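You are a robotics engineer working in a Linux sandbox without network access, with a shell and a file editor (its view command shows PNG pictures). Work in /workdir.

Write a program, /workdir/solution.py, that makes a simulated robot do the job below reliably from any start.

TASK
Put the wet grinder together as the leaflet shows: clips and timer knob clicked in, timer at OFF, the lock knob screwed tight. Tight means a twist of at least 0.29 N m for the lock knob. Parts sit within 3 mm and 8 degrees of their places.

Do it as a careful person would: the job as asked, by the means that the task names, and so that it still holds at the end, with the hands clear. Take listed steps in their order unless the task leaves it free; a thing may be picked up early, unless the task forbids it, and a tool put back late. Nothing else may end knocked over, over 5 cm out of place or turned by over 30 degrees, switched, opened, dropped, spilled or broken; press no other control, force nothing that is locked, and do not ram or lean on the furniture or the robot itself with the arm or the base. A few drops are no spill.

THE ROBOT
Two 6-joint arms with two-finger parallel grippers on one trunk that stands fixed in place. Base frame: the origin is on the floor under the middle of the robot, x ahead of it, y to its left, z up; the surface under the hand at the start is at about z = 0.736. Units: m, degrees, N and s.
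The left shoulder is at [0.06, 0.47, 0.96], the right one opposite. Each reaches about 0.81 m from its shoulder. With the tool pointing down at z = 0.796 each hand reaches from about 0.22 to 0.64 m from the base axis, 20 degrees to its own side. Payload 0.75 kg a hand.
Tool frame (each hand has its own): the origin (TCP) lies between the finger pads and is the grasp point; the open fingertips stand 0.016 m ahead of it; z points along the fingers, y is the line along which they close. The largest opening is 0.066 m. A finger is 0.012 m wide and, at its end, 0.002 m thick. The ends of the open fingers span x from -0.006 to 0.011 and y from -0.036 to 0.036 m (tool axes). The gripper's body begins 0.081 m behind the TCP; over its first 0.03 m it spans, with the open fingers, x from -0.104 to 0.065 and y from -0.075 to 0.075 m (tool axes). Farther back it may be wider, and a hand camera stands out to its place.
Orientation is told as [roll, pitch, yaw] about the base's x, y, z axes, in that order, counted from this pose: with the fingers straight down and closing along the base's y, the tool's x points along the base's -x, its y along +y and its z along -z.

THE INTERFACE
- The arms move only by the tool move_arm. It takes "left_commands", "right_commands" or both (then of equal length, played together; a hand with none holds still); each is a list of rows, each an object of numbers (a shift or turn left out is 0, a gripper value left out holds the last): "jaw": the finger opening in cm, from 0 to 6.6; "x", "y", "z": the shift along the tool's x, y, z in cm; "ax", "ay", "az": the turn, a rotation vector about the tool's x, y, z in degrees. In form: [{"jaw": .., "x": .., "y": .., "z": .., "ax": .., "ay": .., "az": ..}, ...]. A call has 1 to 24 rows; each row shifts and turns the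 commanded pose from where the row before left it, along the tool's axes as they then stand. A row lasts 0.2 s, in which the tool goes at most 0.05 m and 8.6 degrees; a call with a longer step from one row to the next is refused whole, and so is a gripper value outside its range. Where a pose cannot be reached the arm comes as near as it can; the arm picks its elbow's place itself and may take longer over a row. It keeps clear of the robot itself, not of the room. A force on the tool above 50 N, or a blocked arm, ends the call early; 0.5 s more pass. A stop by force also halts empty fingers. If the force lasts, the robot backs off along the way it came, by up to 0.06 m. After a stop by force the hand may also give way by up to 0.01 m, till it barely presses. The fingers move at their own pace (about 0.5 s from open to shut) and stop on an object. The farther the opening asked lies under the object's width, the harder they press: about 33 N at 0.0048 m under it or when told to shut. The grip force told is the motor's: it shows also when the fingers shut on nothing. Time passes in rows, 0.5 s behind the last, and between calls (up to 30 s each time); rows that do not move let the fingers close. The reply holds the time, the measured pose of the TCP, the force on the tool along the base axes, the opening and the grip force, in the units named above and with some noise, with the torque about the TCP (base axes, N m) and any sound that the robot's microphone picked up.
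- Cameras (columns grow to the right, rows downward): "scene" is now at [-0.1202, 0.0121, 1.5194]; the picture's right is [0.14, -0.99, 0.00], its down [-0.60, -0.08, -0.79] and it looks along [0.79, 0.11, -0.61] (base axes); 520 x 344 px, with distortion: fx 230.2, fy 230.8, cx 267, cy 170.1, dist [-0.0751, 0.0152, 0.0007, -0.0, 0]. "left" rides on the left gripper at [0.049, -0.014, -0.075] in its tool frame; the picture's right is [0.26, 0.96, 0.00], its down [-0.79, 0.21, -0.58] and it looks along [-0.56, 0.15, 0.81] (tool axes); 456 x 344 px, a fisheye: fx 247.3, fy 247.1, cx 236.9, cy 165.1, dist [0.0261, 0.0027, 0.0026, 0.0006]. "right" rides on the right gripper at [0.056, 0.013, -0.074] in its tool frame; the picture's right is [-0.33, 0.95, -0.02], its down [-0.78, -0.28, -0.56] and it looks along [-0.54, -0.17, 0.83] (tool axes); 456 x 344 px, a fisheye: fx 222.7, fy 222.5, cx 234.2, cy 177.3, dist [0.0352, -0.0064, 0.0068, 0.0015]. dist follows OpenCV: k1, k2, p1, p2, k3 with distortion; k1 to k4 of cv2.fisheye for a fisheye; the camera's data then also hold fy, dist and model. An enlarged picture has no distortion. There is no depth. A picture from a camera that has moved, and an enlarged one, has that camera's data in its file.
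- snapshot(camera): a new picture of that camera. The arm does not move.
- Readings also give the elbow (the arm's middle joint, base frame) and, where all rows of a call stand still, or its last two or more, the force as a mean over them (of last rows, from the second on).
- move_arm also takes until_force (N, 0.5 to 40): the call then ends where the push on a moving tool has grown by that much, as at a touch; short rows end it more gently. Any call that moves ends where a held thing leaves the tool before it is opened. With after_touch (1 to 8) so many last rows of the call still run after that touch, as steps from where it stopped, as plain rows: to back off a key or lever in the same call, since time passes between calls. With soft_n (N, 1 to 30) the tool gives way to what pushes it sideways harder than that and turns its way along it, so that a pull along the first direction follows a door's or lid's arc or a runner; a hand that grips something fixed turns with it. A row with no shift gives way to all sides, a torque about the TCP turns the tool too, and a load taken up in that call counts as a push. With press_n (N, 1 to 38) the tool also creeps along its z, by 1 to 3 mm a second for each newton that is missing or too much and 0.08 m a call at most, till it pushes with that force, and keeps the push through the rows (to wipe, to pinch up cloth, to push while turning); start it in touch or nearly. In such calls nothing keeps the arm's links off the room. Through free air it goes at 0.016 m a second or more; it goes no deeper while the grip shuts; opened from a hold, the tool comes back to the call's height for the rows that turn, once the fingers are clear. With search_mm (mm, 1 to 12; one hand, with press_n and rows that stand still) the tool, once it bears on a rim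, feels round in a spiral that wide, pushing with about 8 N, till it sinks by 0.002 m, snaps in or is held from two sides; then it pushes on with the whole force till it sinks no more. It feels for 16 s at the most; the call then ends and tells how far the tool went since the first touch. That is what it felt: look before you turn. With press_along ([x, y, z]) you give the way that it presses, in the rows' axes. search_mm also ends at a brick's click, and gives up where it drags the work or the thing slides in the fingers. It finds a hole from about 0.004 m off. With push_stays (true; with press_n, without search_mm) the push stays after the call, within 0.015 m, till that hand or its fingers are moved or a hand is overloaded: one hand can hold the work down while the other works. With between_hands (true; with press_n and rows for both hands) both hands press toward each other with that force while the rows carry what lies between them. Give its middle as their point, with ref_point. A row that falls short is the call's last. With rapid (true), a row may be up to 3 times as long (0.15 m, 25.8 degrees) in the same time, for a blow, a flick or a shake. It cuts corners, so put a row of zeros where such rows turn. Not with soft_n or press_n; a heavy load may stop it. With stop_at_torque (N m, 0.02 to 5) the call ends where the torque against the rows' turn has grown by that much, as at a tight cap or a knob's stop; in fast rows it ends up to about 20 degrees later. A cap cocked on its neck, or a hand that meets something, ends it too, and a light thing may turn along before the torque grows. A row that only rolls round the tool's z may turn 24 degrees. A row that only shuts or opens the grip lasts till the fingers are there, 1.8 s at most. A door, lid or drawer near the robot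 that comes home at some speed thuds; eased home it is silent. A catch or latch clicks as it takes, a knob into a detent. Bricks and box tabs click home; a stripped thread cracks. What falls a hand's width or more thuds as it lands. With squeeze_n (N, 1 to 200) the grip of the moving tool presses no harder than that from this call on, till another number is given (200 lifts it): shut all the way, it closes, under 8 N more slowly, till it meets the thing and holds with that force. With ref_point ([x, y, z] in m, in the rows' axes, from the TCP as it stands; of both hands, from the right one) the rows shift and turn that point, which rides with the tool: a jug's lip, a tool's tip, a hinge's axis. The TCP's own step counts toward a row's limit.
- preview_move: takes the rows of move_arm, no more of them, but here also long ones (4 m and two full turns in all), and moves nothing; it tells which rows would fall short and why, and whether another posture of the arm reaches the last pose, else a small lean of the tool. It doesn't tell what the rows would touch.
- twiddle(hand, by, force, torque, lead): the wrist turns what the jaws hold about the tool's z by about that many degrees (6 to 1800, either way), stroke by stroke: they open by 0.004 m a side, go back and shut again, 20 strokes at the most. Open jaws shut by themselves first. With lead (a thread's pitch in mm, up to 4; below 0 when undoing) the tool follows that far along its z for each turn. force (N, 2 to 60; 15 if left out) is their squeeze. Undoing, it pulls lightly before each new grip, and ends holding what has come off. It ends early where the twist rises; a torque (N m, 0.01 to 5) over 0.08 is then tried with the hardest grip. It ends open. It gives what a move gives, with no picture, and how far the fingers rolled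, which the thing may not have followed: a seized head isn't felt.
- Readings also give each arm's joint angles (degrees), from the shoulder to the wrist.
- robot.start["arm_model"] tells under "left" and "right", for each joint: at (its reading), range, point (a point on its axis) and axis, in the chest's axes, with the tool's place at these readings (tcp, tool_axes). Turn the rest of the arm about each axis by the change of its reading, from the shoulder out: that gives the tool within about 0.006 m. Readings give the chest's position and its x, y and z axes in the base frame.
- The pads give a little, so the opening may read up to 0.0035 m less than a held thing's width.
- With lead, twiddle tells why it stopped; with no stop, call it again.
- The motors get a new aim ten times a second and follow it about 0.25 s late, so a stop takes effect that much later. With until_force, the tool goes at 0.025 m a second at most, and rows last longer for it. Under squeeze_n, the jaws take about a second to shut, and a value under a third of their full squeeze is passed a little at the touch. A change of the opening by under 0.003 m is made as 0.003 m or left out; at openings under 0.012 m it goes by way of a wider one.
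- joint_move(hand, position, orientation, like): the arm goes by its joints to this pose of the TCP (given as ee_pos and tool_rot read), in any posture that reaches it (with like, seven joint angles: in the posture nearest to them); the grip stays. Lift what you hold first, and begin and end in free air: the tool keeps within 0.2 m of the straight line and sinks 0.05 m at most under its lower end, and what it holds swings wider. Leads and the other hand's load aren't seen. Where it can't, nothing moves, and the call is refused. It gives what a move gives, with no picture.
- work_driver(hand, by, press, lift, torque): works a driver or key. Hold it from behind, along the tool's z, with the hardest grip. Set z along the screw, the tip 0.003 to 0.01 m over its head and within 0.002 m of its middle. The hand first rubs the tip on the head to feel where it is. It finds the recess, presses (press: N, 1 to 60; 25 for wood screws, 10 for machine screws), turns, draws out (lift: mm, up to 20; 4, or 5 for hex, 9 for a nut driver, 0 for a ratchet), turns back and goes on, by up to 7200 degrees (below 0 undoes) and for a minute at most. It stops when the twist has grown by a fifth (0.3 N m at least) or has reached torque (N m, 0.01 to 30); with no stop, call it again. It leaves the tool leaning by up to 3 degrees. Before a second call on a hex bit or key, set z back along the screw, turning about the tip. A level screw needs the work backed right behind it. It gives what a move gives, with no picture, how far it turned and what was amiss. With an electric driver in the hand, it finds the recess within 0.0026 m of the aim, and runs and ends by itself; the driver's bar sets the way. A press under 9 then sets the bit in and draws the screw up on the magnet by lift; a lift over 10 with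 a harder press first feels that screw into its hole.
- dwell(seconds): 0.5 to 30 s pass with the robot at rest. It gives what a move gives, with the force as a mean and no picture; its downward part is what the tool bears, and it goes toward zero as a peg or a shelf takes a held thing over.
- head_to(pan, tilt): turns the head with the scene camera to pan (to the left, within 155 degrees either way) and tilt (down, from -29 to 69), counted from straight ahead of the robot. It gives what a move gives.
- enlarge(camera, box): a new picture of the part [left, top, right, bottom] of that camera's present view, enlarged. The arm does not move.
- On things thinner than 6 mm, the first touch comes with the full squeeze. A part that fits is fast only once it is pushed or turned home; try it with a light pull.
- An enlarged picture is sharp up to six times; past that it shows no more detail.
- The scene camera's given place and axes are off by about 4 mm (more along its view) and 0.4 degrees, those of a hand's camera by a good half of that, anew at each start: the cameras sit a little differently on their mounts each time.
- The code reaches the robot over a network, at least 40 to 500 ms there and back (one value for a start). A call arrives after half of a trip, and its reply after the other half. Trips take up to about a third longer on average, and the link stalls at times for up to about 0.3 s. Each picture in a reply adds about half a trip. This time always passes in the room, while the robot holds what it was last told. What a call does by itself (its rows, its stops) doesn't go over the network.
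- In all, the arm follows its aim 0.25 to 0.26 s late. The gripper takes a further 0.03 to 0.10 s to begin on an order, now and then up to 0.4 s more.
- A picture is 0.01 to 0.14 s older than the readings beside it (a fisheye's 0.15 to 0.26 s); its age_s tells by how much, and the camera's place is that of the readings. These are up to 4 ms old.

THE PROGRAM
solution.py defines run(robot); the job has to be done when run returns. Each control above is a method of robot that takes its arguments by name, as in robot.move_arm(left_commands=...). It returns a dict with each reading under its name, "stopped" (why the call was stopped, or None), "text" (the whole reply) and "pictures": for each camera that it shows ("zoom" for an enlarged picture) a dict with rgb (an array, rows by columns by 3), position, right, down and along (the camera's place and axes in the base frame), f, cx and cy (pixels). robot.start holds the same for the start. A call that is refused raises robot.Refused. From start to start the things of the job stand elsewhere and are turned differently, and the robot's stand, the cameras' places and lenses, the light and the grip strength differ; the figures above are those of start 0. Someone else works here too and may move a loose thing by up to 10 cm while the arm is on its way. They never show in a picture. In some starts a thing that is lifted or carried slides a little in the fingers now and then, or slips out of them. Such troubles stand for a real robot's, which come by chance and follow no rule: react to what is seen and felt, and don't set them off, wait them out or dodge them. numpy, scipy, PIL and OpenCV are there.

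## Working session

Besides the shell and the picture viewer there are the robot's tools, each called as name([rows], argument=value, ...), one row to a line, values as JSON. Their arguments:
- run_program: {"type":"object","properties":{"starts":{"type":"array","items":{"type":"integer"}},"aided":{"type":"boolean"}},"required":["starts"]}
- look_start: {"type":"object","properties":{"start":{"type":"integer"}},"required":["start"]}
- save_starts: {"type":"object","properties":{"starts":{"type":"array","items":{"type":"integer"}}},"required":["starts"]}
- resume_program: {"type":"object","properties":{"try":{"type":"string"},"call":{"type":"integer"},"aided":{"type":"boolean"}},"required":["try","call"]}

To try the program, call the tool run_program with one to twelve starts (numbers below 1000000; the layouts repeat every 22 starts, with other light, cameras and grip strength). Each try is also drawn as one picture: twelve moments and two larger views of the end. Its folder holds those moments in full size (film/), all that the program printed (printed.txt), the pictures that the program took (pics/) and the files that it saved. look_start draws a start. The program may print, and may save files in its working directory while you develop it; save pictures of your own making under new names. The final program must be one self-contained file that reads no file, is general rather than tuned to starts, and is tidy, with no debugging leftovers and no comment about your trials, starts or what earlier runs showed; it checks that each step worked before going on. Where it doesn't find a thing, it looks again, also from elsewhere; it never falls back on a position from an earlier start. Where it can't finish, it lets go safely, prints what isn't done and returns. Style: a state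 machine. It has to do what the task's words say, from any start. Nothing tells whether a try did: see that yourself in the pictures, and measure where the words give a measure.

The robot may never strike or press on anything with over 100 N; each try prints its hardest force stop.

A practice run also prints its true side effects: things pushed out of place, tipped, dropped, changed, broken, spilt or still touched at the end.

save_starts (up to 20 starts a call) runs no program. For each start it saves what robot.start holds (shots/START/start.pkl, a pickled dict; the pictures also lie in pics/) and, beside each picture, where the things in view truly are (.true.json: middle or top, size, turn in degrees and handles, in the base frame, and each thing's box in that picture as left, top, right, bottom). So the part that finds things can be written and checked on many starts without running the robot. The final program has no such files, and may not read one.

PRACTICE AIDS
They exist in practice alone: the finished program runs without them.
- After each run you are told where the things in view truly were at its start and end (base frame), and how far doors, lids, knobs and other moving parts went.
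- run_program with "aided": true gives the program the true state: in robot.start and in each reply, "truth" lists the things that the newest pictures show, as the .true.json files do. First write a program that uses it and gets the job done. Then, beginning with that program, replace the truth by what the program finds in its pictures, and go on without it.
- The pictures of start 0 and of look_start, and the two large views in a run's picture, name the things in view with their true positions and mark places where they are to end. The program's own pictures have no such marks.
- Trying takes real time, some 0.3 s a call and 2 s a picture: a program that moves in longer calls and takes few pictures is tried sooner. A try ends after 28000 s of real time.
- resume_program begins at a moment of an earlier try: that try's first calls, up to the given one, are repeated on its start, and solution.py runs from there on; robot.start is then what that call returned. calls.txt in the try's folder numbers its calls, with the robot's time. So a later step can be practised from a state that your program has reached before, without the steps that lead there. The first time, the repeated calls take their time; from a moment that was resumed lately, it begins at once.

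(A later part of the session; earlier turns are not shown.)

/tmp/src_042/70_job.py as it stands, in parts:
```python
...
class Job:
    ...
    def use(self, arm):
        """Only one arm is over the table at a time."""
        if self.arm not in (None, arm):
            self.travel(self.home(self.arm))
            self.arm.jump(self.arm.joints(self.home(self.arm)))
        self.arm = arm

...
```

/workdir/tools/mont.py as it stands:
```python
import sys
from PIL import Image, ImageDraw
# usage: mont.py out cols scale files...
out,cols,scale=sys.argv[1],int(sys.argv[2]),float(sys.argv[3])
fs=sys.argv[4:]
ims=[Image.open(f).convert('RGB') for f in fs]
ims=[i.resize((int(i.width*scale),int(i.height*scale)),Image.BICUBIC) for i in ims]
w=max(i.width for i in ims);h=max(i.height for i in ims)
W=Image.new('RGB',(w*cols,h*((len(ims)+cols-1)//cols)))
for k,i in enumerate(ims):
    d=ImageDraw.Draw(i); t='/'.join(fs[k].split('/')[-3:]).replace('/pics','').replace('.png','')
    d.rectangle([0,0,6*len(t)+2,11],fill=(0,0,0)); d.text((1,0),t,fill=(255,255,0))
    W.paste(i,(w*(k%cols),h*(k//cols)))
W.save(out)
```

```bash
cd /workdir
tail -22 runs/042_start10/log.txt | cut -c1-130 | grep -v "== rec\|== cho"; echo; sed -n '/choose stone/,/choose clip/p' runs/042_start4/log.txt | grep "insert\|align\|seated\|plan\|look" | grep -v == | sed 's/ base\[[^]]*\]//' | cut -d' ' -f1,3- | cut -c1-110 | tail -34; python tools/mont.py /tmp/m.png 3 0.8 runs/042_start10/v06[3-9].jpg $(ls runs/042_start10/pics/*.png | tail -5 | head -2)
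```

```text
59 110s TROUBLE the right arm was stopped: stopped in row 4 (right hand): the held thing left the tool; the commanded pose is now 
59 110s TROUBLE the coupling has slipped out of the fingers
64 118s   look 1 base:0.82/253  base[-0.0, -0.6, -1.5]
64 118s == find coupling cpu 26
65 118s   look 1 base:0.82/253  base[-0.2, -0.7, -1.4]
68 118s TROUBLE no hold brings the coupling to its place
69 118s   look 1 base:0.82/253  base[-0.3, -0.7, -1.3]
69 118s TROUBLE no hold brings the coupling to its place
70 118s   look 1 base:0.82/253  base[-0.4, -0.7, -1.3]
70 118s TROUBLE no hold brings the coupling to its place
71 118s   look 1 base:0.82/253  base[-0.4, -0.7, -1.3]
71 118s == finish coupling cpu 31

142   look 7 base:0.94/79 crad:0.73/255 ston:0.75/327 slee:0.04/25  ston[0.3, -2.4, -0.6]
142 align [-1.1, 0.1, -50.9, -1.6, 1.4, -0.2] [-0.065, 0.021, 0.396, 0.029, 0.036, -0.129]
144   look 5 base:0.70/100 crad:0.73/455 ston:0.73/325  ston[0.1, -2.0, -0.3]
144 align [0.6, -1.3, -0.1, -0.4, 0.0, -0.3] [-0.017, 0.002, 0.258, -0.019, -0.035, -0.098]
147 insert 0 [1.3, 0.8, 25.9] [-6.8, -9.0, 27.7]
148 insert 1 [1.5, 0.7, 25.7] [1.7, 2.3, 32.4]
150   look 3 base:0.90/149 crad:0.50/264 
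151   look 5 base:0.68/102 crad:0.71/447 ston:0.67/324  ston[-0.6, -1.9, 0.2]
151 align [0.5, -0.1, -0.5, -2.3, 1.3, 0.7] [-0.3, 0.0, 0.1, -0.0, -2.8, -0.1]
153 insert 0 [1.7, 0.7, 25.6] [3.5, 2.6, 30.3]
154 insert 1 [1.7, 0.6, 25.5] [-22.1, -28.7, 19.8]
156   look 3 base:0.90/149 crad:0.50/265 
157   look 5 base:0.64/94 crad:0.71/485 ston:0.67/326  ston[-0.6, -1.2, 0.6]
157 align [-0.3, 1.0, 0.4, -1.8, 0.9, 0.2] [-0.5, -0.0, -0.1, -0.0, -5.1, -0.1]
159 insert 0 [1.4, -0.5, 25.7] [-15.6, -21.0, 20.8]
160 insert 1 [1.6, -0.6, 25.5] [8.0, 6.1, 32.2]
162   look 3 base:0.90/151 crad:0.50/258 
163   look 5 base:0.61/88 crad:0.67/535 ston:0.65/323  ston[-0.6, -1.3, 0.4]
163 align [0.5, -0.4, 1.6, -2.1, 0.9, 0.0] [-0.8, -0.0, -0.2, 0.0, -8.0, -0.2]
167 insert 0 [-0.225, -0.791, -0.76] [-6.6, -8.5, 8.3]
171   look 6 base:0.60/93 crad:0.71/1120 ston:0.65/341  ston[-1.0, -1.2, 1.0]
171 seated stone True [-0.717, -0.003, 0.17, -0.0, -0.011, 0.111]
171 plan stone right 3.5 2.9 False 165.0
173   look 8 base:0.47/99 crad:0.70/584 wipe:0.31/15 
179   look 5 base:0.49/66 crad:0.62/574 ston:0.32/220 
179 plan stone right 2.3 2.9 False 0.0
182   look 7 ston:0.74/361  ston[-0.7, -1.8, -0.3]
191   look 8 base:0.94/31 crad:0.82/247 ston:0.72/327 slee:0.21/28  ston[0.2, -1.8, 0.2]
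191 align [-0.2, 0.4, -50.0, -2.1, 0.9, 0.1] [0.126, 0.026, 0.02, 0.056, 0.311, 0.085]
193   look 7 base:0.59/90 crad:0.75/372 ston:0.69/327  ston[0.2, -1.8, 0.2]
193 align [-0.346, 0.15, 0.002, -0.167, -0.105, -0.103] [0.121, 0.002, 0.037, -0.014, 0.315, 0.067]
194 insert 0 [-1.2, 0.5, 1.1] [9.2, 14.6, 15.7]
198   look 7 base:0.64/97 crad:0.76/881 ston:0.55/327  ston[0.3, -2.0, 0.8]
198 seated stone True [-1.5, -0.5, 0.0, -0.0, -0.6, -0.2]
```

View /tmp/m.png

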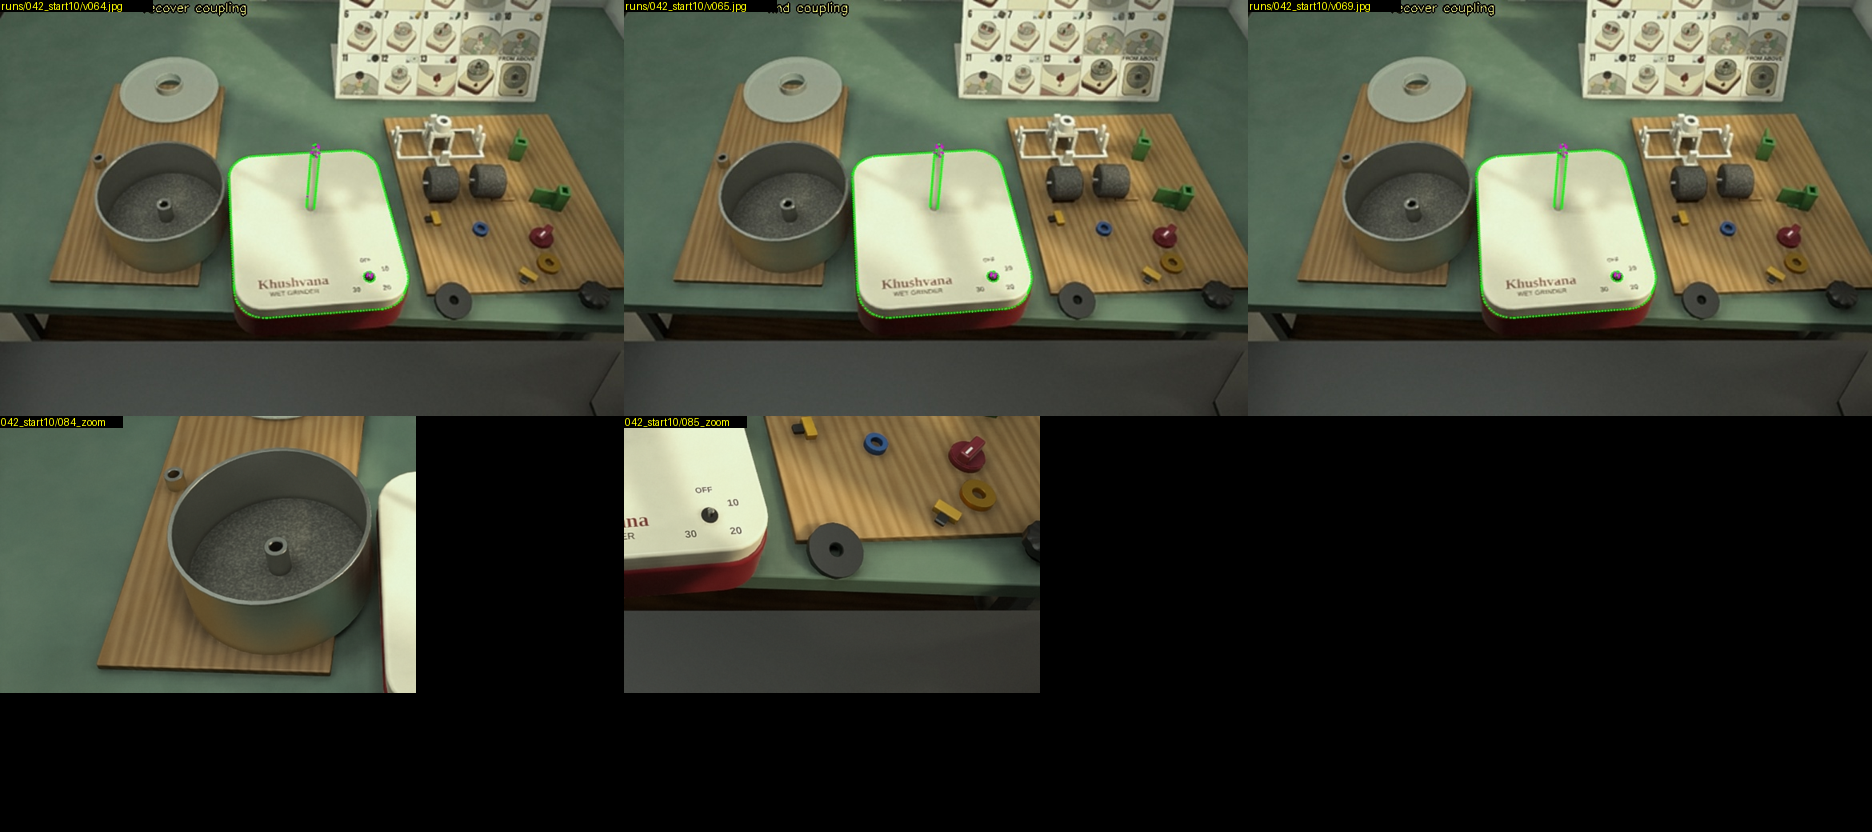

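```bash
cd /workdir && wc -l src/* && cat src/40_arm.py
```

```text
   284 src/10_geometry.py
   187 src/20_models.py
   386 src/30_vision.py
   286 src/40_arm.py
   370 src/50_scene.py
   386 src/60_planner.py
   521 src/70_job.py
  2420 total


# ---------------------------------------------------------------- the arms

class Trouble(Exception):
    """A step did not work."""


UPPER_ARM = np.array([0.05955, 0, 0.3])
FOREARM, WRIST = 0.3, 0.1997
LOWEST = np.array([-150, -100, 26, -165, 11, -170]) * DEG  # the wrist stays bent: straight, it may flip
HIGHEST = np.array([150, 68, 150, 165, 122, 170]) * DEG
STIFFNESS = np.array([2.6, 4.6, 4.6, 4.6, 4.6, 4.6]) / DEG  # N m per radian
GENTLE = np.array([1.2, 0.65, 1.0, 3.0, 2.0, 3.0]) * DEG  # the joints' steps per row under a heavy load
LIGHT, HEAVY = 0.2, 0.75  # kg
FINGERS_DOWN = np.diag([-1.0, 1.0, -1.0])


def tool_pose(p, heading, tilt):
    return pose(p, rot_z(heading) @ rot_y(np.pi - tilt))


def forward(q):
    """The tool's pose from the shoulder, and the twists that the joints give it."""
    waist = rot_z(q[0])
    elbow = waist @ rot_y(q[1]) @ UPPER_ARM
    forearm = waist @ rot_y(q[1] + q[2]) @ rot_z(q[3])
    wrist = elbow + FOREARM * forearm[:, 2]
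    R = forearm @ rot_y(q[4]) @ rot_z(q[5])
    p = wrist + WRIST * R[:, 2]
    axes = np.array([UP, waist[:, 1], waist[:, 1], forearm[:, 2], forearm[:, 1], R[:, 2]])
    pivots = np.array([0 * p, 0 * p, elbow, wrist, wrist, wrist])
    return pose(p, R), np.vstack([np.cross(axes, p - pivots).T, axes.T])


def backward(T):
    """Joint angles for any number of tool poses from the shoulder."""
    x, y, z = np.moveaxis(T[..., :3, 3] - WRIST * T[..., :3, 2], -1, 0)
    upper, kink = np.linalg.norm(UPPER_ARM), np.arctan2(UPPER_ARM[0], UPPER_ARM[2])
    bend = np.arccos(np.clip((x * x + y * y + z * z - upper ** 2 - FOREARM ** 2) / (2 * upper * FOREARM), -1, 1))
    q1, q3 = np.arctan2(y, x), bend + kink
    q2 = np.arctan2(np.hypot(x, y), z) - np.arctan2(FOREARM * np.sin(bend), upper + FOREARM * np.cos(bend)) - kink
    c1, s1, c3, s3 = (f(a)[..., None] for a in (q1, q2 + q3) for f in (np.cos, np.sin))
    out, side, up = c1 * T[..., 0, :] + s1 * T[..., 1, :], c1 * T[..., 1, :] - s1 * T[..., 0, :], T[..., 2, :]
    under, along = c3 * out - s3 * up, s3 * out + c3 * up
    q4, q6 = np.arctan2(side[..., 2], under[..., 2]), np.arctan2(along[..., 1], -along[..., 0])
    return np.stack([q1, q2, q3, q4, np.arccos(np.clip(along[..., 2], -1, 1)), q6], -1)


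def leeway(q):
    """How far the nearest joint is from the end of its range."""
    return np.minimum(q - LOWEST, HIGHEST - q).min(-1)


def sag(q, way, load):
    """How far the soft joints come to rest from their aim after moving the given way."""
    weight = 6.1 * np.sin(q[1] + 11.2 * DEG) + 3.7 * np.sin(q[1] + q[2]) + 0.2
    moment = -load * forward(q)[1][2]
    give = np.array([0, 0.175 * weight + 0.15, 0.33, 0, 0.03, 0]) + moment * [0, 2.33, 1.75, 3, 3, 3]
    friction = np.array([0.15, 0.085 * weight + 0.55 + 0.72 * moment[1], 0.43, 0.15, 0.22, 0.22])
    return (give - way * friction) * DEG


def eased(count):
    """Shares of a way for so many rows, slower at both ends."""
    pace = np.minimum(np.minimum(np.arange(count), np.arange(count)[::-1]) + 1, 2.5)
    return np.cumsum(pace) / pace.sum()


class Links(Frame):
    """The arm from shoulder to tool. Its unknowns are the joints' offsets and their give under load."""
    size = 9

    def __init__(self, parent):
        super().__init__(parent=parent)
        self.errors = np.zeros(self.size)
        self.read(np.zeros(6), 0.0)

    @staticmethod
    def bending(q, load):
        """What each unknown adds to the joint angles."""
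        levers = -forward(q)[1][2]
        torque = 9.8 * load * levers + [0, 14, 11, 0, 3.5, 0] * levers - [0, 6, 4, 0, 0, 0]
        return np.c_[np.eye(6), np.diag(torque)[:, [1, 2, 4]]]

    def read(self, q, load):
        self.q, self.effect = q, self.bending(q, load)
        self.nudge(0)

    def basis(self):
        return self.twists

    def nudge(self, change):
        self.errors = self.errors + change
        self.T, twists = forward(self.q + self.effect @ self.errors)
        self.twists = twists @ self.effect


class Arm:
    """One arm: where its hand truly is, and moves that allow for its soft joints."""

    def __init__(self, robot, side, belief):
        self.robot, self.side, self.belief = robot, side, belief
        self.sign = 1 if side == "left" else -1
        self.root = pose((0.06, self.sign * 0.47, 0.96))
        self.shoulder, self.tool, self.hand, self.grip, self.camera = (Frame() for _ in range(5))
        self.links = Links(self.shoulder)
        mount = inverse(self.told_pose(robot.start)) @ camera_pose(robot.start["pictures"][side])
        belief.put(self.shoulder, None, self.root, spread(2.5, 0.2))
        belief.loosen(self.links, np.array([1.0, 1.0, 1.0, 2.0, 2.0, 2.0, 0.1, 0.1, 0.4]) * DEG)
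        belief.put(self.tool, self.links, np.eye(4), spread(1.5, (0.7, 0.7, 2.0)))
        belief.put(self.hand, self.tool, np.eye(4), spread(0.5, 0.12))
        belief.put(self.grip, self.hand, pose(FINGERTIP), spread(0, 0))
        belief.put(self.camera, self.hand, mount, spread(2.3, 0.23))
        self.fingers = [Body(FINGERS[s], parent=self.hand) for s in (-1, 1)]
        self.palm = Body(palm_shape(mount[:3, 3]), parent=self.hand)
        self.held = None
        self.snapped = False  # whether the last sound of a push fit was that of going home
        self.aim = None  # the pose that the robot was last told, while that is known exactly
        self.bias = np.zeros((3, 6))  # what the joints sag beyond the rule, by their way: none, up, down
        self.take(robot.start)

    # readings

    def told_pose(self, reply):
        R = Rotation.from_euler("xyz", reply[self.side + "_tool_rot"], degrees=True).as_matrix()
        return pose(reply[self.side + "_ee_pos"], R @ FINGERS_DOWN)

    @property
    def load(self):
        return self.held.mass if self.held else 0.0

    @property
    def stretched(self):
        """Below this angle of the elbow, it strains the arm when shoulder and elbow work against each other."""
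        return (55 + 12 * self.load) * DEG

    def take(self, reply):
        q = np.radians(reply[self.side + "_joint angles"])[[0, 1, 3, 4, 5, 6]]
        q[[0, 3, 5]] *= -self.sign
        T, twists = forward(q)
        scaled = twists / spread(1, 1)[:, None]
        miss = difference(self.told_pose(reply), self.root @ T) / spread(1, 1)
        self.q = q + np.linalg.solve(scaled.T @ scaled + np.eye(6) / DEG ** 2, scaled.T @ miss)
        keep = np.exp(-np.abs(self.q - self.links.q).max() / (15 * DEG))
        self.links.read(self.q, self.load)
        self.hand.T = nudged(np.eye(4), keep * difference(self.hand.T, np.eye(4)))
        self.belief.loosen(self.hand, spread(0.6, 0.15) * (1 + self.load) * np.sqrt(1 - keep ** 2), keep)
        self.reply, self.width = reply, reply[self.side + "_gripper_width"]
        self.force, self.torque = np.array(reply[self.side + "_contact_force"]), np.array(reply[self.side + "_moment"])
        for finger, s in zip(self.fingers, (-1, 1)):
            finger.T = pose((0, s * self.width / 2, 0))

    def joints(self, poses):
        """The joint readings at which the hand truly has these poses."""
        T = inverse(self.shoulder.T) @ poses @ inverse(self.tool.T @ self.hand.T)
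        q = backward(T)
        return q - (self.links.bending(q, self.load) if q.ndim == 1 else self.links.effect) @ self.links.errors

    def pose_at(self, q):
        return self.shoulder.T @ forward(q + self.links.effect @ self.links.errors)[0] @ self.tool.T @ self.hand.T

    def tip(self, T):
        """Where the fingertips are, or what they hold, when the hand has a pose."""
        return apply(T, self.held.seen_from(self.hand)[:3, 3] if self.held else FINGERTIP)

    def leaning(self, point, angle):
        """The turn about a point that leans a hand toward the shoulder."""
        return about(point, rotation(angle * unit(np.cross(point - self.root[:3, 3], UP))))

    def leaned(self, T, elbow=LOWEST[2], shoulder=np.inf):
        """The pose, leaned about its tip as far as the arm's length demands."""
        lean = self.leaning(self.tip(T), 0.3 * DEG)
        for _ in range(100):
            q = self.joints(T)
            if q[2] > elbow and (q[1] < shoulder or q[2] > self.stretched):
                break
            T = lean @ T
        return T

    def above(self, T, height):
        """The pose raised, and leaned so far that the shoulder of a stretched arm goes up with its elbow."""
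        shoulder = self.joints(T)[1] - 0.5 * height if height > MM else np.inf
        return self.leaned(shifted(T, height * UP), 28 * DEG, shoulder)

    def spared(self, T):
        """The pose, leaned outward about a weighty load so that the shoulder need not lift it."""
        for _ in range(int(10 + 30 * self.load) * (self.load > LIGHT)):
            if self.joints(T)[1] > self.q[1]:
                break
            T = self.leaning(self.tip(T), -0.1 * DEG) @ T
        return T

    # commands

    def jump(self, q):
        """Goes to a posture by a move that tells the robot its aim anew."""
        aim = self.root @ forward(q)[0]
        angles = Rotation.from_matrix(aim[:3, :3] @ FINGERS_DOWN).as_euler("xyz", degrees=True)
        self.aim, like = None, np.degrees(np.insert(q * [-self.sign, 1, 1, -self.sign, 1, -self.sign], 2, 0))
        self.take(self.robot.joint_move(hand=self.side, position=aim[:3, 3].tolist(), orientation=angles.tolist(),
                                        like=like.tolist()))
        self.check_stop()
        self.aim = aim

    def check_stop(self):
        if self.reply["stopped"] or "out of reach" in self.reply["text"]:
            raise Trouble(f"the {self.side} arm was stopped: {self.reply['stopped'] or 'out of reach'}")

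    def rows_to(self, aim, least):
        twist = difference(aim, self.aim)
        count = int(max(np.linalg.norm(twist[:3]) / 0.049, np.linalg.norm(twist[3:]) / (8.5 * DEG), least)) + 1
        rows = []
        for _ in range(count):
            step = self.aim[:3, :3].T @ twist.reshape(2, 3).T / count
            rows.append(dict(zip(("x", "y", "z", "ax", "ay", "az"), np.r_[step[:, 0] * 100, step[:, 1] / DEG].tolist())))
            self.aim = nudged(self.aim, twist / count)
        return rows

    def send(self, rows, **how):
        aim, self.aim = self.aim, None
        for k in range(0, len(rows), 24):
            self.take(self.robot.move_arm(**{self.side + "_commands": rows[k:k + 24]}, **how))
            for sound in re.findall(r"\b(snap|pop)\b", self.reply["text"].partition("heard")[2]):
                self.snapped = sound == "snap"
            self.check_stop()
        self.aim = aim

    def aim_for(self, q, way, force=0.0):
        torque = np.broadcast_to(force, 3) @ forward(q)[1][:3]
        return q - sag(q, way, self.load) - self.bias[way, range(6)] + (torque + 0.16 * way * np.abs(torque)) / STIFFNESS

    def follow(self, postures, force=0.0, jaw=None, jaw_row=0, free=True, gentle=False, **how):
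        """Goes through joint postures, one for each row, pushing with a force on top of carrying the load.

        Where the way was free, the miss at its end corrects later moves.
        """
        rows, last, way = [], self.q, np.zeros(6, int)
        if self.aim is None:
            self.jump(self.aim_for(last, way))
        for q, push in zip(postures, np.broadcast_to(force, (len(postures), 3))):
            moving = np.abs(q - last) > np.array([0.03, 0.08, 0.08, 0.15, 0.1, 0.2]) * DEG
            least = np.abs((q - last) / GENTLE).max() * (gentle or self.load > HEAVY)
            way, last = np.where(moving, np.sign(q - last).astype(int), way), np.where(moving, q, last)
            rows += self.rows_to(self.root @ forward(self.aim_for(q, way, push))[0], least)
        if jaw is not None:
            rows[jaw_row]["jaw"] = float(np.clip(jaw * 100, 0, 6.6))
        self.send(rows, **how)
        if free:
            miss = np.clip(self.q - postures[-1], -0.6 * DEG, 0.6 * DEG)
            self.bias += 0.25 * miss * np.where(np.array([0, 1, -1])[:, None] == way, 1, 0.4)

    def line(self, goal, step):
        """Postures along the straight way of the hand to a pose."""
        twist = difference(goal, self.hand.world)
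        count = int(max(np.linalg.norm(twist[:3]) / step, np.linalg.norm(twist[3:]) / (6 * DEG)) + 1.9)
        return np.array([self.joints(nudged(self.hand.world, share * twist)) for share in eased(count)])

    def slide(self, goal, step=12 * MM, **how):
        self.trace(self.line(goal, step), **how)

    def trace(self, postures, **how):
        if leeway(postures).min() < -3 * DEG or np.abs(np.diff(np.vstack([self.q, postures]), axis=0)).max() > 1.5:
            raise Trouble(f"the {self.side} arm does not reach that far")
        self.follow(postures, **how)

    def push(self, postures, force, **how):
        """Moves in touch with something; a stop by force or torque only ends the move."""
        try:
            self.trace(postures, force=force, free=False, **how)
        except Trouble as trouble:
            note(str(trouble)[:80])
            if self.aim is not None:
                raise

    def relax(self, **how):
        self.follow(np.array([self.q] * 2), free=False, **how)

    def set_jaw(self, width, **how):
        self.send([{"jaw": float(np.clip(width * 100, 0, 6.6))}], **how)

    def cloud(self, width):
        """Points on the hand at an opening, and the room that each needs."""
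        points = np.vstack([FINGERS[s].cloud(5 * MM) + [0, s * width / 2, 0] for s in (-1, 1)]
                           + [self.palm.shape.cloud(11 * MM)])
        return points, MM + 0.1 * (FINGERTIP[2] - points[:, 2])
```

```bash
cd /workdir && cat src/60_planner.py
```

```text
# ---------------------------------------------------------------- planning holds and ways

PICK_GAP, RELEASE_GAP = 14 * MM, 7 * MM  # how much wider than a part the fingers open
HOVER = 35 * MM


def distances(points, obstacles, limit):
    low, high = (f(points.reshape(-1, 3), axis=0) for f in (np.min, np.max))
    near = [body for body in obstacles
            if np.linalg.norm(body.middle - np.clip(body.middle, low, high)) < 1.1 * body.shape.reach + limit]
    return np.min([np.full(points.shape[:-1], limit)] + [body.distance(points, limit) for body in near], axis=0)


def strain(arm, poses, mass):
    """How awkward hand poses are for an arm; infinite where it does not reach them."""
    q = arm.joints(poses)
    _, _, elbow, roll, pitch, spin = np.moveaxis(np.abs(q) / DEG, -1, 0)
    cost = ((0.12 + mass) * (np.maximum(56 - elbow, 0) / 10) ** 2 + (np.maximum(44 - elbow, 0) / 8) ** 2
            + 0.2 * (roll / 70) ** 2 + 0.2 * (np.maximum(28 - pitch, 0) / 8) ** 2 + 0.25 * (spin / 140) ** 4)
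    return np.where(leeway(q) > 1.5 * DEG, cost, np.inf)


def crowding(arm, T, opening, obstacles, most=5 * MM, every=1):
    """How tight it is around the hand in a pose; infinite where it does not fit."""
    points, need = (values[::every] for values in arm.cloud(min(opening, WIDEST)))
    room = (distances(apply(T, points), obstacles, 2 * most) / np.minimum(need, most)).min()
    for shaft in [apply(inverse(T), body.point(SHAFT)) for body in obstacles if body.name == "base"]:
        room = min(room, (arm.palm.shape.distance(shaft).min() - 3 * MM) / most)
    return 1.5 * (2 - room) ** 3 + 100 * max(0.7 - room, 0) ** 2 if room > -0.3 else np.inf


def stop_short(arm, T, opening, obstacles, slack, every=1):
    """The cost of the lack of room around a pose, and how far over it, up to a slack, the hand best stops."""
    best = (np.inf, 0.0)
    for height in np.arange(slack, -MM, -5 * MM):
        cost = crowding(arm, shifted(T, height * UP), opening, obstacles, every=every)
        best = min(best, (cost + 400 * height, height))
        if cost >= best[0]:
            break
    return best


class Options:
    """The poses in which a hand can hold a part that stands somewhere, by hold and by like turn of the part.

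    Each of the helps is a cost, a spin of the cradle and a motion that brings the hand where the arm reaches better.
    """
    slack = 0.0  # how much higher the hand may stay where room is short

    def __init__(self, arm, part, where, grips, widths, extra, rise, obstacles, helps=()):
        self.arm, self.widths, self.obstacles = arm, widths, obstacles
        self.poses = (where @ part.sized(part.kind.alike))[None] @ grips[:, None]
        slant = self.poses[..., 2, 1]
        self.cost = np.where((self.poses[..., 2, 2] < 0.05) & (np.abs(slant) < 0.6), extra[:, None] + (slant / 0.3) ** 2, np.inf)
        fair = np.isfinite(self.cost)
        helps = [(0, 0, np.eye(4)), *helps]
        costs = [cost + sum(strain(arm, pose(z * UP) @ motion @ self.poses[fair], part.mass) for z in (0, rise))
                 for cost, _, motion in helps]
        self.spins = np.zeros(fair.shape)
        self.spins[fair] = np.array([spin for _, spin, _ in helps])[np.argmin(costs, axis=0)]
        self.cost[fair] += np.min(costs, axis=0)
        self.crowding, self.checks = np.zeros(fair.shape), np.zeros(fair.shape, int)

    def spin(self, hold):
        return self.spins[hold, self.cost[hold].argmin()]

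    def best(self, hold=None):
        """The cost, the hold and the pose of the best option; the room is checked only as far as is needed."""
        while True:
            h = self.cost.min(1).argmin() if hold is None else hold
            index = h, self.cost[h].argmin()
            if self.checks[index] == 2 or np.isinf(self.cost[index]):
                return self.cost[index], h, self.poses[index]
            every = 1 if self.checks[index] else 11
            cost = stop_short(self.arm, self.poses[index], self.widths[h], self.obstacles, self.slack, every)[0]
            self.cost[index] += cost - self.crowding[index]
            self.crowding[index], self.checks[index] = cost, self.checks[index] + 1

    def favour(self, other, weight):
        """Prefers, for each hold, the poses in which the wrist stands as in the other's best."""
        best = other.poses[range(len(other.cost)), other.cost.argmin(1)]
        self.cost += weight * ((self.arm.joints(self.poses) - self.arm.joints(best[:, None]))[..., [3, 5]] ** 2).sum(-1)

    def by_hold(self):
        return np.array([self.best(h)[0] for h in range(len(self.cost))])


class Plan:
    """Which arm takes a part in which hold, where it sets it down on the way, and how far the cradle is spun for it."""

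    def __init__(self, cost, arm, part, hold, hand, stopover=None, spin=0.0):
        self.cost, self.arm, self.part, self.stopover, self.spin = cost, arm, part, stopover, spin
        self.width = part.kind.holds[hold].width * part.scale
        self.seat, self.hand, self.grip = part.seat, hand, inverse(part.world) @ hand

    def over(self, height):
        """The hand's pose at a height over its hold on the part as that now stands."""
        return self.arm.above(self.part.world @ self.grip, height)


class Planner:
    def __init__(self, scene):
        self.scene = scene
        self.uneven = []  # places on the boards where nothing should be set down
        self.fouling = {}  # by arm and kind: how near the hand comes to the part itself in each hold

    def rise(self, part):
        """How high over its seat a part is free to move sideways."""
        bottom = apply(part.seat.world, part.cloud())[:, 2].min()
        rim = self.scene.drum.point(self.scene.drum.shape.top * UP)[2] if "cradle" in (part.name, part.kind.on) else 0
        return max(part.entry, rim - bottom) + 10 * MM

    def options(self, arm, part, where, gap, rise, extra, helps=()):
        grips = self.grips(part, part.kind.holds)
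        widths = [hold.width * part.scale + gap for hold in part.kind.holds]
        if (arm, part.kind) not in self.fouling:
            self.fouling[arm, part.kind] = np.array([crowding(arm, part.world @ T, width - gap + PICK_GAP, [part], 2.5 * MM)
                                                     for T, width in zip(grips, widths)])
        return Options(arm, part, where, grips, widths, extra + self.fouling[arm, part.kind], rise,
                       self.scene.obstacles(part), helps)

    @staticmethod
    def grips(part, holds):
        grips = part.sized([hold.T for hold in holds])
        grips[:, :3, 3] += (part.scale - 1) * grips[:, :3, :3] @ FINGERTIP
        return grips

    def spins(self, part):
        angles = np.arange(-180, 180, 15) * DEG if part.kind.on == "cradle" else []
        return [(1 + 0.5 * abs(angle), angle, about(self.scene.base.at, rot_z(angle))) for angle in angles]

    def plan(self, part):
        """The easiest way to bring a part to its seat."""
        arms, own = self.scene.arms, np.array([hold.cost for hold in part.kind.holds])
        take = {arm: self.options(arm, part, part.world, PICK_GAP, HOVER, 0 * own, [(3, 0, arm.leaning(part.at, 12 * DEG))])
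                for arm in arms}
        seat, plans = {}, []
        for arm in arms:
            options = self.options(arm, part, part.seat.world, RELEASE_GAP, part.entry + 7 * MM, own, self.spins(part))
            options.slack = part.kind.slack
            seat[arm] = options.by_hold()
            take[arm].favour(options, 0.3 * part.mass)
            costs = take[arm].by_hold() + seat[arm]
            h = costs.argmin()
            plans.append(Plan(costs[h], arm, part, *take[arm].best(h)[1:], spin=options.spin(h)))
        best, detour = min(plans, key=lambda plan: plan.cost), 5.0
        if best.cost > detour + min(costs.min() for costs in seat.values()):
            legs = []
            for extra, where in self.stopovers(part):
                down = [self.options(arm, part, where, RELEASE_GAP, HOVER, take[arm].cost.min(1) + extra + detour)
                        for arm in arms if np.isfinite(take[arm].cost).any()]
                up = [self.options(arm, part, where, PICK_GAP, HOVER, seat[arm]) for arm in arms if np.isfinite(seat[arm]).any()]
                legs += [(a.cost.min() + b.cost.min(), a, b, where) for a in down for b in up
                         if a.cost.min() + b.cost.min() < best.cost]
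            for bound, down, up, where in sorted(legs, key=lambda leg: leg[0]):
                if bound > best.cost - 0.5:
                    break
                if down.cost.min() + up.best()[0] < best.cost and down.best()[0] + up.best()[0] < best.cost:
                    best = Plan(down.best()[0] + up.best()[0], down.arm, part, *take[down.arm].best(down.best()[1])[1:], where)
        return best

    def stopovers(self, part):
        """Free places on the boards, the base and the fitted cover where a part can lie for a new hold, with a cost."""
        scene, base = self.scene, self.scene.base
        radius = np.linalg.norm(part.shape.half[:2])
        top = base.shape.solids[0].corners
        middle, half = (top.max(0) + top.min(0)) / 2, np.ptp(top, axis=0) / 2 - radius - 6 * MM
        rim = [middle + half * (x, y, 0) for s in (-1, 1) for t in np.linspace(-0.85, 0.85, 7) for x, y in ((s, t), (t, s))]
        rim += list(0.06 * Round.spokes(1, 0.7))
        spots = scene.ground(np.vstack([base.point(rim), GRID[::8, ::8].reshape(-1, 3)]), part)
        around = scene.ground(spots[:, None] + (radius + 4 * MM) * Round.spokes(1, 0.7), part)
        free = distances(spots + 8 * MM * UP, scene.known(part, base), 0.1) > radius + 8 * MM
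        free &= (np.ptp(around[..., 2], axis=1) < MM) & (spots[:, 2] > scene.table.at[2] + MM)
        for point in self.uneven + [base.at, scene.drum.at]:
            free &= np.linalg.norm((spots - point)[:, :2], axis=1) > radius + 0.07
        free |= (around[..., 2] > base.point(0.17 * UP)[2]).all(1)
        far = np.max([np.linalg.norm((spots - arm.root[:3, 3])[:, :2], axis=1) for arm in scene.arms], axis=0)
        on_base = np.arange(len(spots)) < len(rim)
        chosen = np.flatnonzero(free)[np.argsort((far - on_base)[free])][:(free & on_base).sum() + 16]
        rest = part.kind.rests[1 if part.name == "clip" else 0]
        return [(1.0 * (on_base[k] and part.name == "stone"), part.resting(spots[k], rot_z(yaw * DEG) @ rest))
                for k in chosen for yaw in np.arange(0, part.kind.period(rest), 20)]

    def settings(self, arm, where, rise, extra=0.0):
        """The options for setting down the held part as it now lies in the hand."""
        return Options(arm, arm.held, where, arm.hand.seen_from(arm.held)[None], [arm.width + RELEASE_GAP], np.array([extra]),
                       rise, self.scene.obstacles(arm.held))

    def placing(self, arm, where, rise):
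        """The best pose of the hand for setting down the held part at a place, if there is one."""
        options = self.settings(arm, where, rise)
        options.slack = arm.held.kind.slack
        cost, _, T = options.best()
        return T if cost < np.inf else None

    def resting_place(self, arm):
        """The free place where the held part is most easily set down, if there is one."""
        places = [(self.settings(arm, where, HOVER, extra), where) for extra, where in self.stopovers(arm.held)]
        best = (np.inf, None)
        for options, where in sorted(places, key=lambda place: place[0].cost.min()):
            if options.cost.min() < best[0] and options.best()[0] < best[0]:
                best = (options.best()[0], where)
        return best[1]

    def pressing(self, part, busy):
        """The plan for pressing on a part with the shut fingertips."""
        presses, plans = CLIP_PRESSES if part.name == "clip" else KNOB_PRESSES, []
        for arm in self.scene.arms:
            extra = np.array([press.cost for press in presses]) + 0.5 * (arm is not busy)
            helps = [(0.4 * cost, spin, motion) for cost, spin, motion in self.spins(part)]
            options = Options(arm, part, part.world, self.grips(part, presses), 0 * extra, extra, 10 * MM,
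                              self.scene.obstacles(part), helps)
            cost, h, T = options.best()
            plans.append(Plan(cost, arm, part, 0, T, spin=options.spin(h)))
        return self.cheapest(plans, f"no hand can press the {part.name}")

    @staticmethod
    def cheapest(plans, complaint):
        best = min(plans, key=lambda plan: plan.cost)
        if np.isinf(best.cost):
            raise Trouble(complaint)
        return best

    # drawing the base nearer

    def base_shift(self, worth):
        """The straight shift that brings the base nearest to the arms, clear of all else, if it gains enough reach."""
        scene, base = self.scene, self.scene.base
        foot = base.shape.solids[1]
        outline = foot.surface(0.02)
        outline = outline[(outline[:, 2] < 2 * MM) & (foot.distance(outline + 0.02 * UP) > -MM)]
        outline = base.point(np.vstack([outline + z * UP for z in (-0.04, 0.005, 0.015, 0.04)]))
        shifts = np.array([(x, y, 0) for x in np.arange(0, -0.2, -0.005) for y in np.arange(-0.08, 0.081, 0.005)])
        length, moved = np.linalg.norm(shifts, axis=1), outline + shifts[:, None]
        overhang = (np.polyval(scene.front, moved[..., 1]) - moved[..., 0]).max(1)
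        left, right = (np.linalg.norm((base.at + shifts - arm.root[:3, 3])[:, :2], axis=1) for arm in scene.arms)
        cost = (np.maximum(right, 0.53) + 1.5 * np.maximum(right, 0.6) + 0.4 * np.maximum(left, 0.53)
                + np.maximum(left, 0.6) + 3 * np.maximum(left, 0.62) + 0.1 * length + 1.2 * np.maximum(overhang, 0))
        free = (overhang < 40 * MM) & (moved[..., 0].min(1) > 0.21) & (cost < cost[length.argmin()] - worth) & (length > 12 * MM)
        needs = [(other, other.distance(outline, (3 if other in scene.boards else 8) * MM).min() - MM)
                 for other in scene.boards + scene.known(base)]
        for shift in shifts[free][np.argsort(cost[free])]:
            if all(other.distance(outline + share * shift, 8 * MM).min() > need
                   for share in np.linspace(1, 0, 12) for other, need in needs):
                return shift
        return None

    def pulling(self, shift, busy):
        """The plan for taking the base by its shaft so as to shift it, if an arm reaches."""
        base, plans = self.scene.base, []
        for arm in self.scene.arms:
            own = np.array([hold.cost for hold in base.kind.holds]) + 0.3 * (arm is not busy)
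            options = self.options(arm, base, base.world, 2 * PICK_GAP, HOVER, own)
            options.cost += 4 * (1 - (options.poses[..., :3, 1] @ unit(shift)) ** 2)
            options.cost += 2 * (arm.joints(options.poses)[..., 5] / (100 * DEG)) ** 4
            cost, h, T = options.best()
            plans += [Plan(cost, arm, base, h, T)] * int(cost < np.inf)
        return min(plans, key=lambda plan: plan.cost, default=None)

    @staticmethod
    def towing(arm, step):
        """Postures that draw the fingertips along a step.

        The hand swings round them, so that waist and wrist do the work and shoulder and elbow stand still.
        """
        T, shoulder, postures = arm.hand.world, arm.shoulder.at * FLAT, []
        tip, wrist = apply(T, np.array([FINGERTIP, -WRIST * UP])) * FLAT
        reach, hand = np.linalg.norm(wrist - shoulder), np.linalg.norm(wrist - tip)
        side = np.sign(np.cross(shoulder - tip, wrist - tip)[2])
        for share in eased(int(np.linalg.norm(step) / (4 * MM)) + 3):
            inward = shoulder - tip - share * step
            cos = (inward @ inward + hand ** 2 - reach ** 2) / (2 * np.linalg.norm(inward) * hand)
            turn = heading_of(inward) + side * np.arccos(np.clip(cos, -1, 1)) - heading_of(wrist - tip)
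            q = arm.joints(shifted(about(tip, rot_z(turn)) @ T, share * step))
            if not -0.35 < cos < 1 or leeway(q) < 0:
                break
            postures.append(np.r_[q[0], arm.q[1:3], q[3:]])
        return np.array(postures)

    # turning things on the shaft

    @staticmethod
    def arc(arm, T, hub, angle):
        """How a hand that holds something as in T best turns it about the vertical: a cost, where it starts, how far it gets."""
        step = np.copysign(5 * DEG, angle)
        ring = np.array([about(hub, rot_z(k * step)) for k in range(144)]) @ T
        costs = strain(arm, ring, 0)
        costs[1:][np.abs(np.diff(arm.joints(ring), axis=0)).max(1) > 15 * DEG] = np.inf
        for count in range(min(int(angle / step) + 1, 60), 0, -1):
            worst = np.lib.stride_tricks.sliding_window_view(costs, count + 1).max(1)
            if worst.min() < 0.75:
                return worst.min(), ring[worst.argmin()], step * min(angle / step, count)
        return np.inf, T, 0.0

    def stroke(self, part, angle, busy):
        """The plan for taking a part that sits on the shaft so as to turn it by as much of an angle as can be."""
        plans = []
        for arm in self.scene.arms:
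            options = self.options(arm, part, part.world, PICK_GAP, 0, np.array([hold.cost for hold in part.kind.holds]))
            for h in np.unique(options.poses[:, 0, 2, 0].round(1), return_index=True)[1]:
                cost, T, spin = self.arc(arm, options.poses[h, 0], part.at, angle)
                cost += part.kind.holds[h].cost + 0.5 * (arm is not busy) + 2 * abs(angle) / max(abs(spin), DEG)
                cost += crowding(arm, T, options.widths[h], self.scene.obstacles()) + strain(arm, shifted(T, HOVER * UP), 0)
                plans.append(Plan(cost, arm, part, h, T, spin=spin))
        return self.cheapest(plans, f"no hand can turn the {part.name}")

    # ways through free air

    @staticmethod
    def ladder(arm, q, ceiling):
        """Postures that raise the hand step by step, drawing it in where the arm does not reach."""
        rungs, T = [q], arm.pose_at(q)
        while T[2, 3] < ceiling:
            T = arm.above(T, 15 * MM)
            for _ in range(12):
                q = arm.joints(T)
                if q[4] >= min(18 * DEG, rungs[0][4]) and abs(q[3] - rungs[-1][3]) < 15 * DEG:
                    break
                T = pose(T[:3, 3], arm.pose_at(np.r_[q[:3], rungs[-1][3:]])[:3, :3])
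            if leeway(q) < -2 * DEG:
                break
            rungs.append(q)
        return np.array(rungs)

    @staticmethod
    def paced(corners, pace):
        """Postures, one for each row, along a line of postures."""
        corners = np.vstack([np.linspace(a, b, int(np.abs(b - a).max() / 0.1) + 2)[:-1]
                             for a, b in zip(corners, corners[1:])] + [corners[-1:]])
        poses = [forward(q)[0] for q in corners]
        steps = np.array([difference(b, a) for a, b in zip(poses, poses[1:])])
        rows = np.max([np.linalg.norm(steps[:, :3], axis=1) / 0.042, np.linalg.norm(steps[:, 3:], axis=1) / (7.8 * DEG),
                       np.abs(np.diff(corners, axis=0)).max(1) / (14 * DEG)], axis=0) / pace
        way = np.r_[0, np.cumsum(rows + 1e-6)]
        peak = (corners[:, 1] + corners[:, 2] / 2).argmin()
        stations = np.union1d(eased(int(way[-1]) + 3) * way[-1], [way[peak]] * int(0.01 < way[peak] < way[-1] - 0.01))
        return np.array([np.interp(stations, way, joint) for joint in corners.T]).T

    def route(self, arm, goal):
        """Postures that lead the hand, with what it holds, over everything to a pose."""
        points, obstacles = arm.cloud(WIDEST if arm.held is None else arm.width)[0][::3], self.scene.obstacles(arm.held)
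        if arm.held:
            points = np.vstack([points, apply(arm.held.seen_from(arm.hand), arm.held.cloud())])
        if leeway(arm.joints(goal)) < -2 * DEG:
            raise Trouble(f"the {arm.side} arm does not reach that far")
        ladders = [self.ladder(arm, q, self.scene.table.at[2] + 0.36) for q in (arm.q, arm.joints(goal))]
        heights = [np.array([arm.pose_at(q)[2, 3] for q in ladder]) for ladder in ladders]
        best = (-np.inf, 0, 0)
        for level in np.arange(min(h[0] for h in heights), max(h[-1] for h in heights) + 0.02, 0.02):
            i, j = (min((h < level).sum(), len(h) - 1) for h in heights)
            corners = self.crossing(arm, ladders[0][i], ladders[1][j])
            way = np.vstack([np.linspace(a, b, int(np.abs((b - a) * [3, 3, 2, 1, 1, 0.5]).max() / 0.1) + 2)
                             for a, b in zip(corners, corners[1:])])
            room = min(distances(apply(arm.pose_at(self.levelled(arm, q, goal)), points), obstacles, 20 * MM).min() for q in way)
            best = max(best, (room - 0.01 * level, i, j))
            if room >= min((16 + 3 * arm.load) * MM, 0.1 * np.abs(corners[-1] - corners[0]).max() - 2 * MM, 19 * MM):
                break
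        _, i, j = best
        corners = np.vstack([ladders[0][:i], self.crossing(arm, ladders[0][i], ladders[1][j]), ladders[1][:j][::-1]])
        return np.array([self.levelled(arm, q, goal) for q in self.paced(corners, 0.55 if arm.load > LIGHT else 1.0)])

    @staticmethod
    def crossing(arm, a, b):
        """The corners of the way between two postures.

        Where it is stretched, an arm with a weighty load first goes up in shoulder and elbow, then down in both.
        """
        if arm.load < LIGHT or min(a[2], b[2]) > arm.stretched:
            return np.array([a, b])
        foot = a + (b - a) * np.clip((a[2] - arm.stretched) / (a[2] - b[2] + 1e-9), 0, 1)
        start, end = (foot, b) if b[2] < a[2] else (a, foot)
        top = (end if b[2] < a[2] else start).copy()
        top[1:3] = np.minimum(start, end)[1:3] - 0.6 * DEG
        top[4] += ((end if b[2] < a[2] else start) - top).sum()
        return np.array([a, start, top, end, b])

    @staticmethod
    def levelled(arm, q, goal):
        """The posture with the wrist set so that the hand leans as much as at its goal and a heavy load stays level."""
        if arm.load < HEAVY:
            return q
        T = arm.pose_at(q)
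        upright = rotation(np.cross(T[:3, :3] @ goal[2, :3], UP))
        return np.r_[q[:3], arm.joints(about(apply(T, -WRIST * UP), upright) @ T)[3:]]
```

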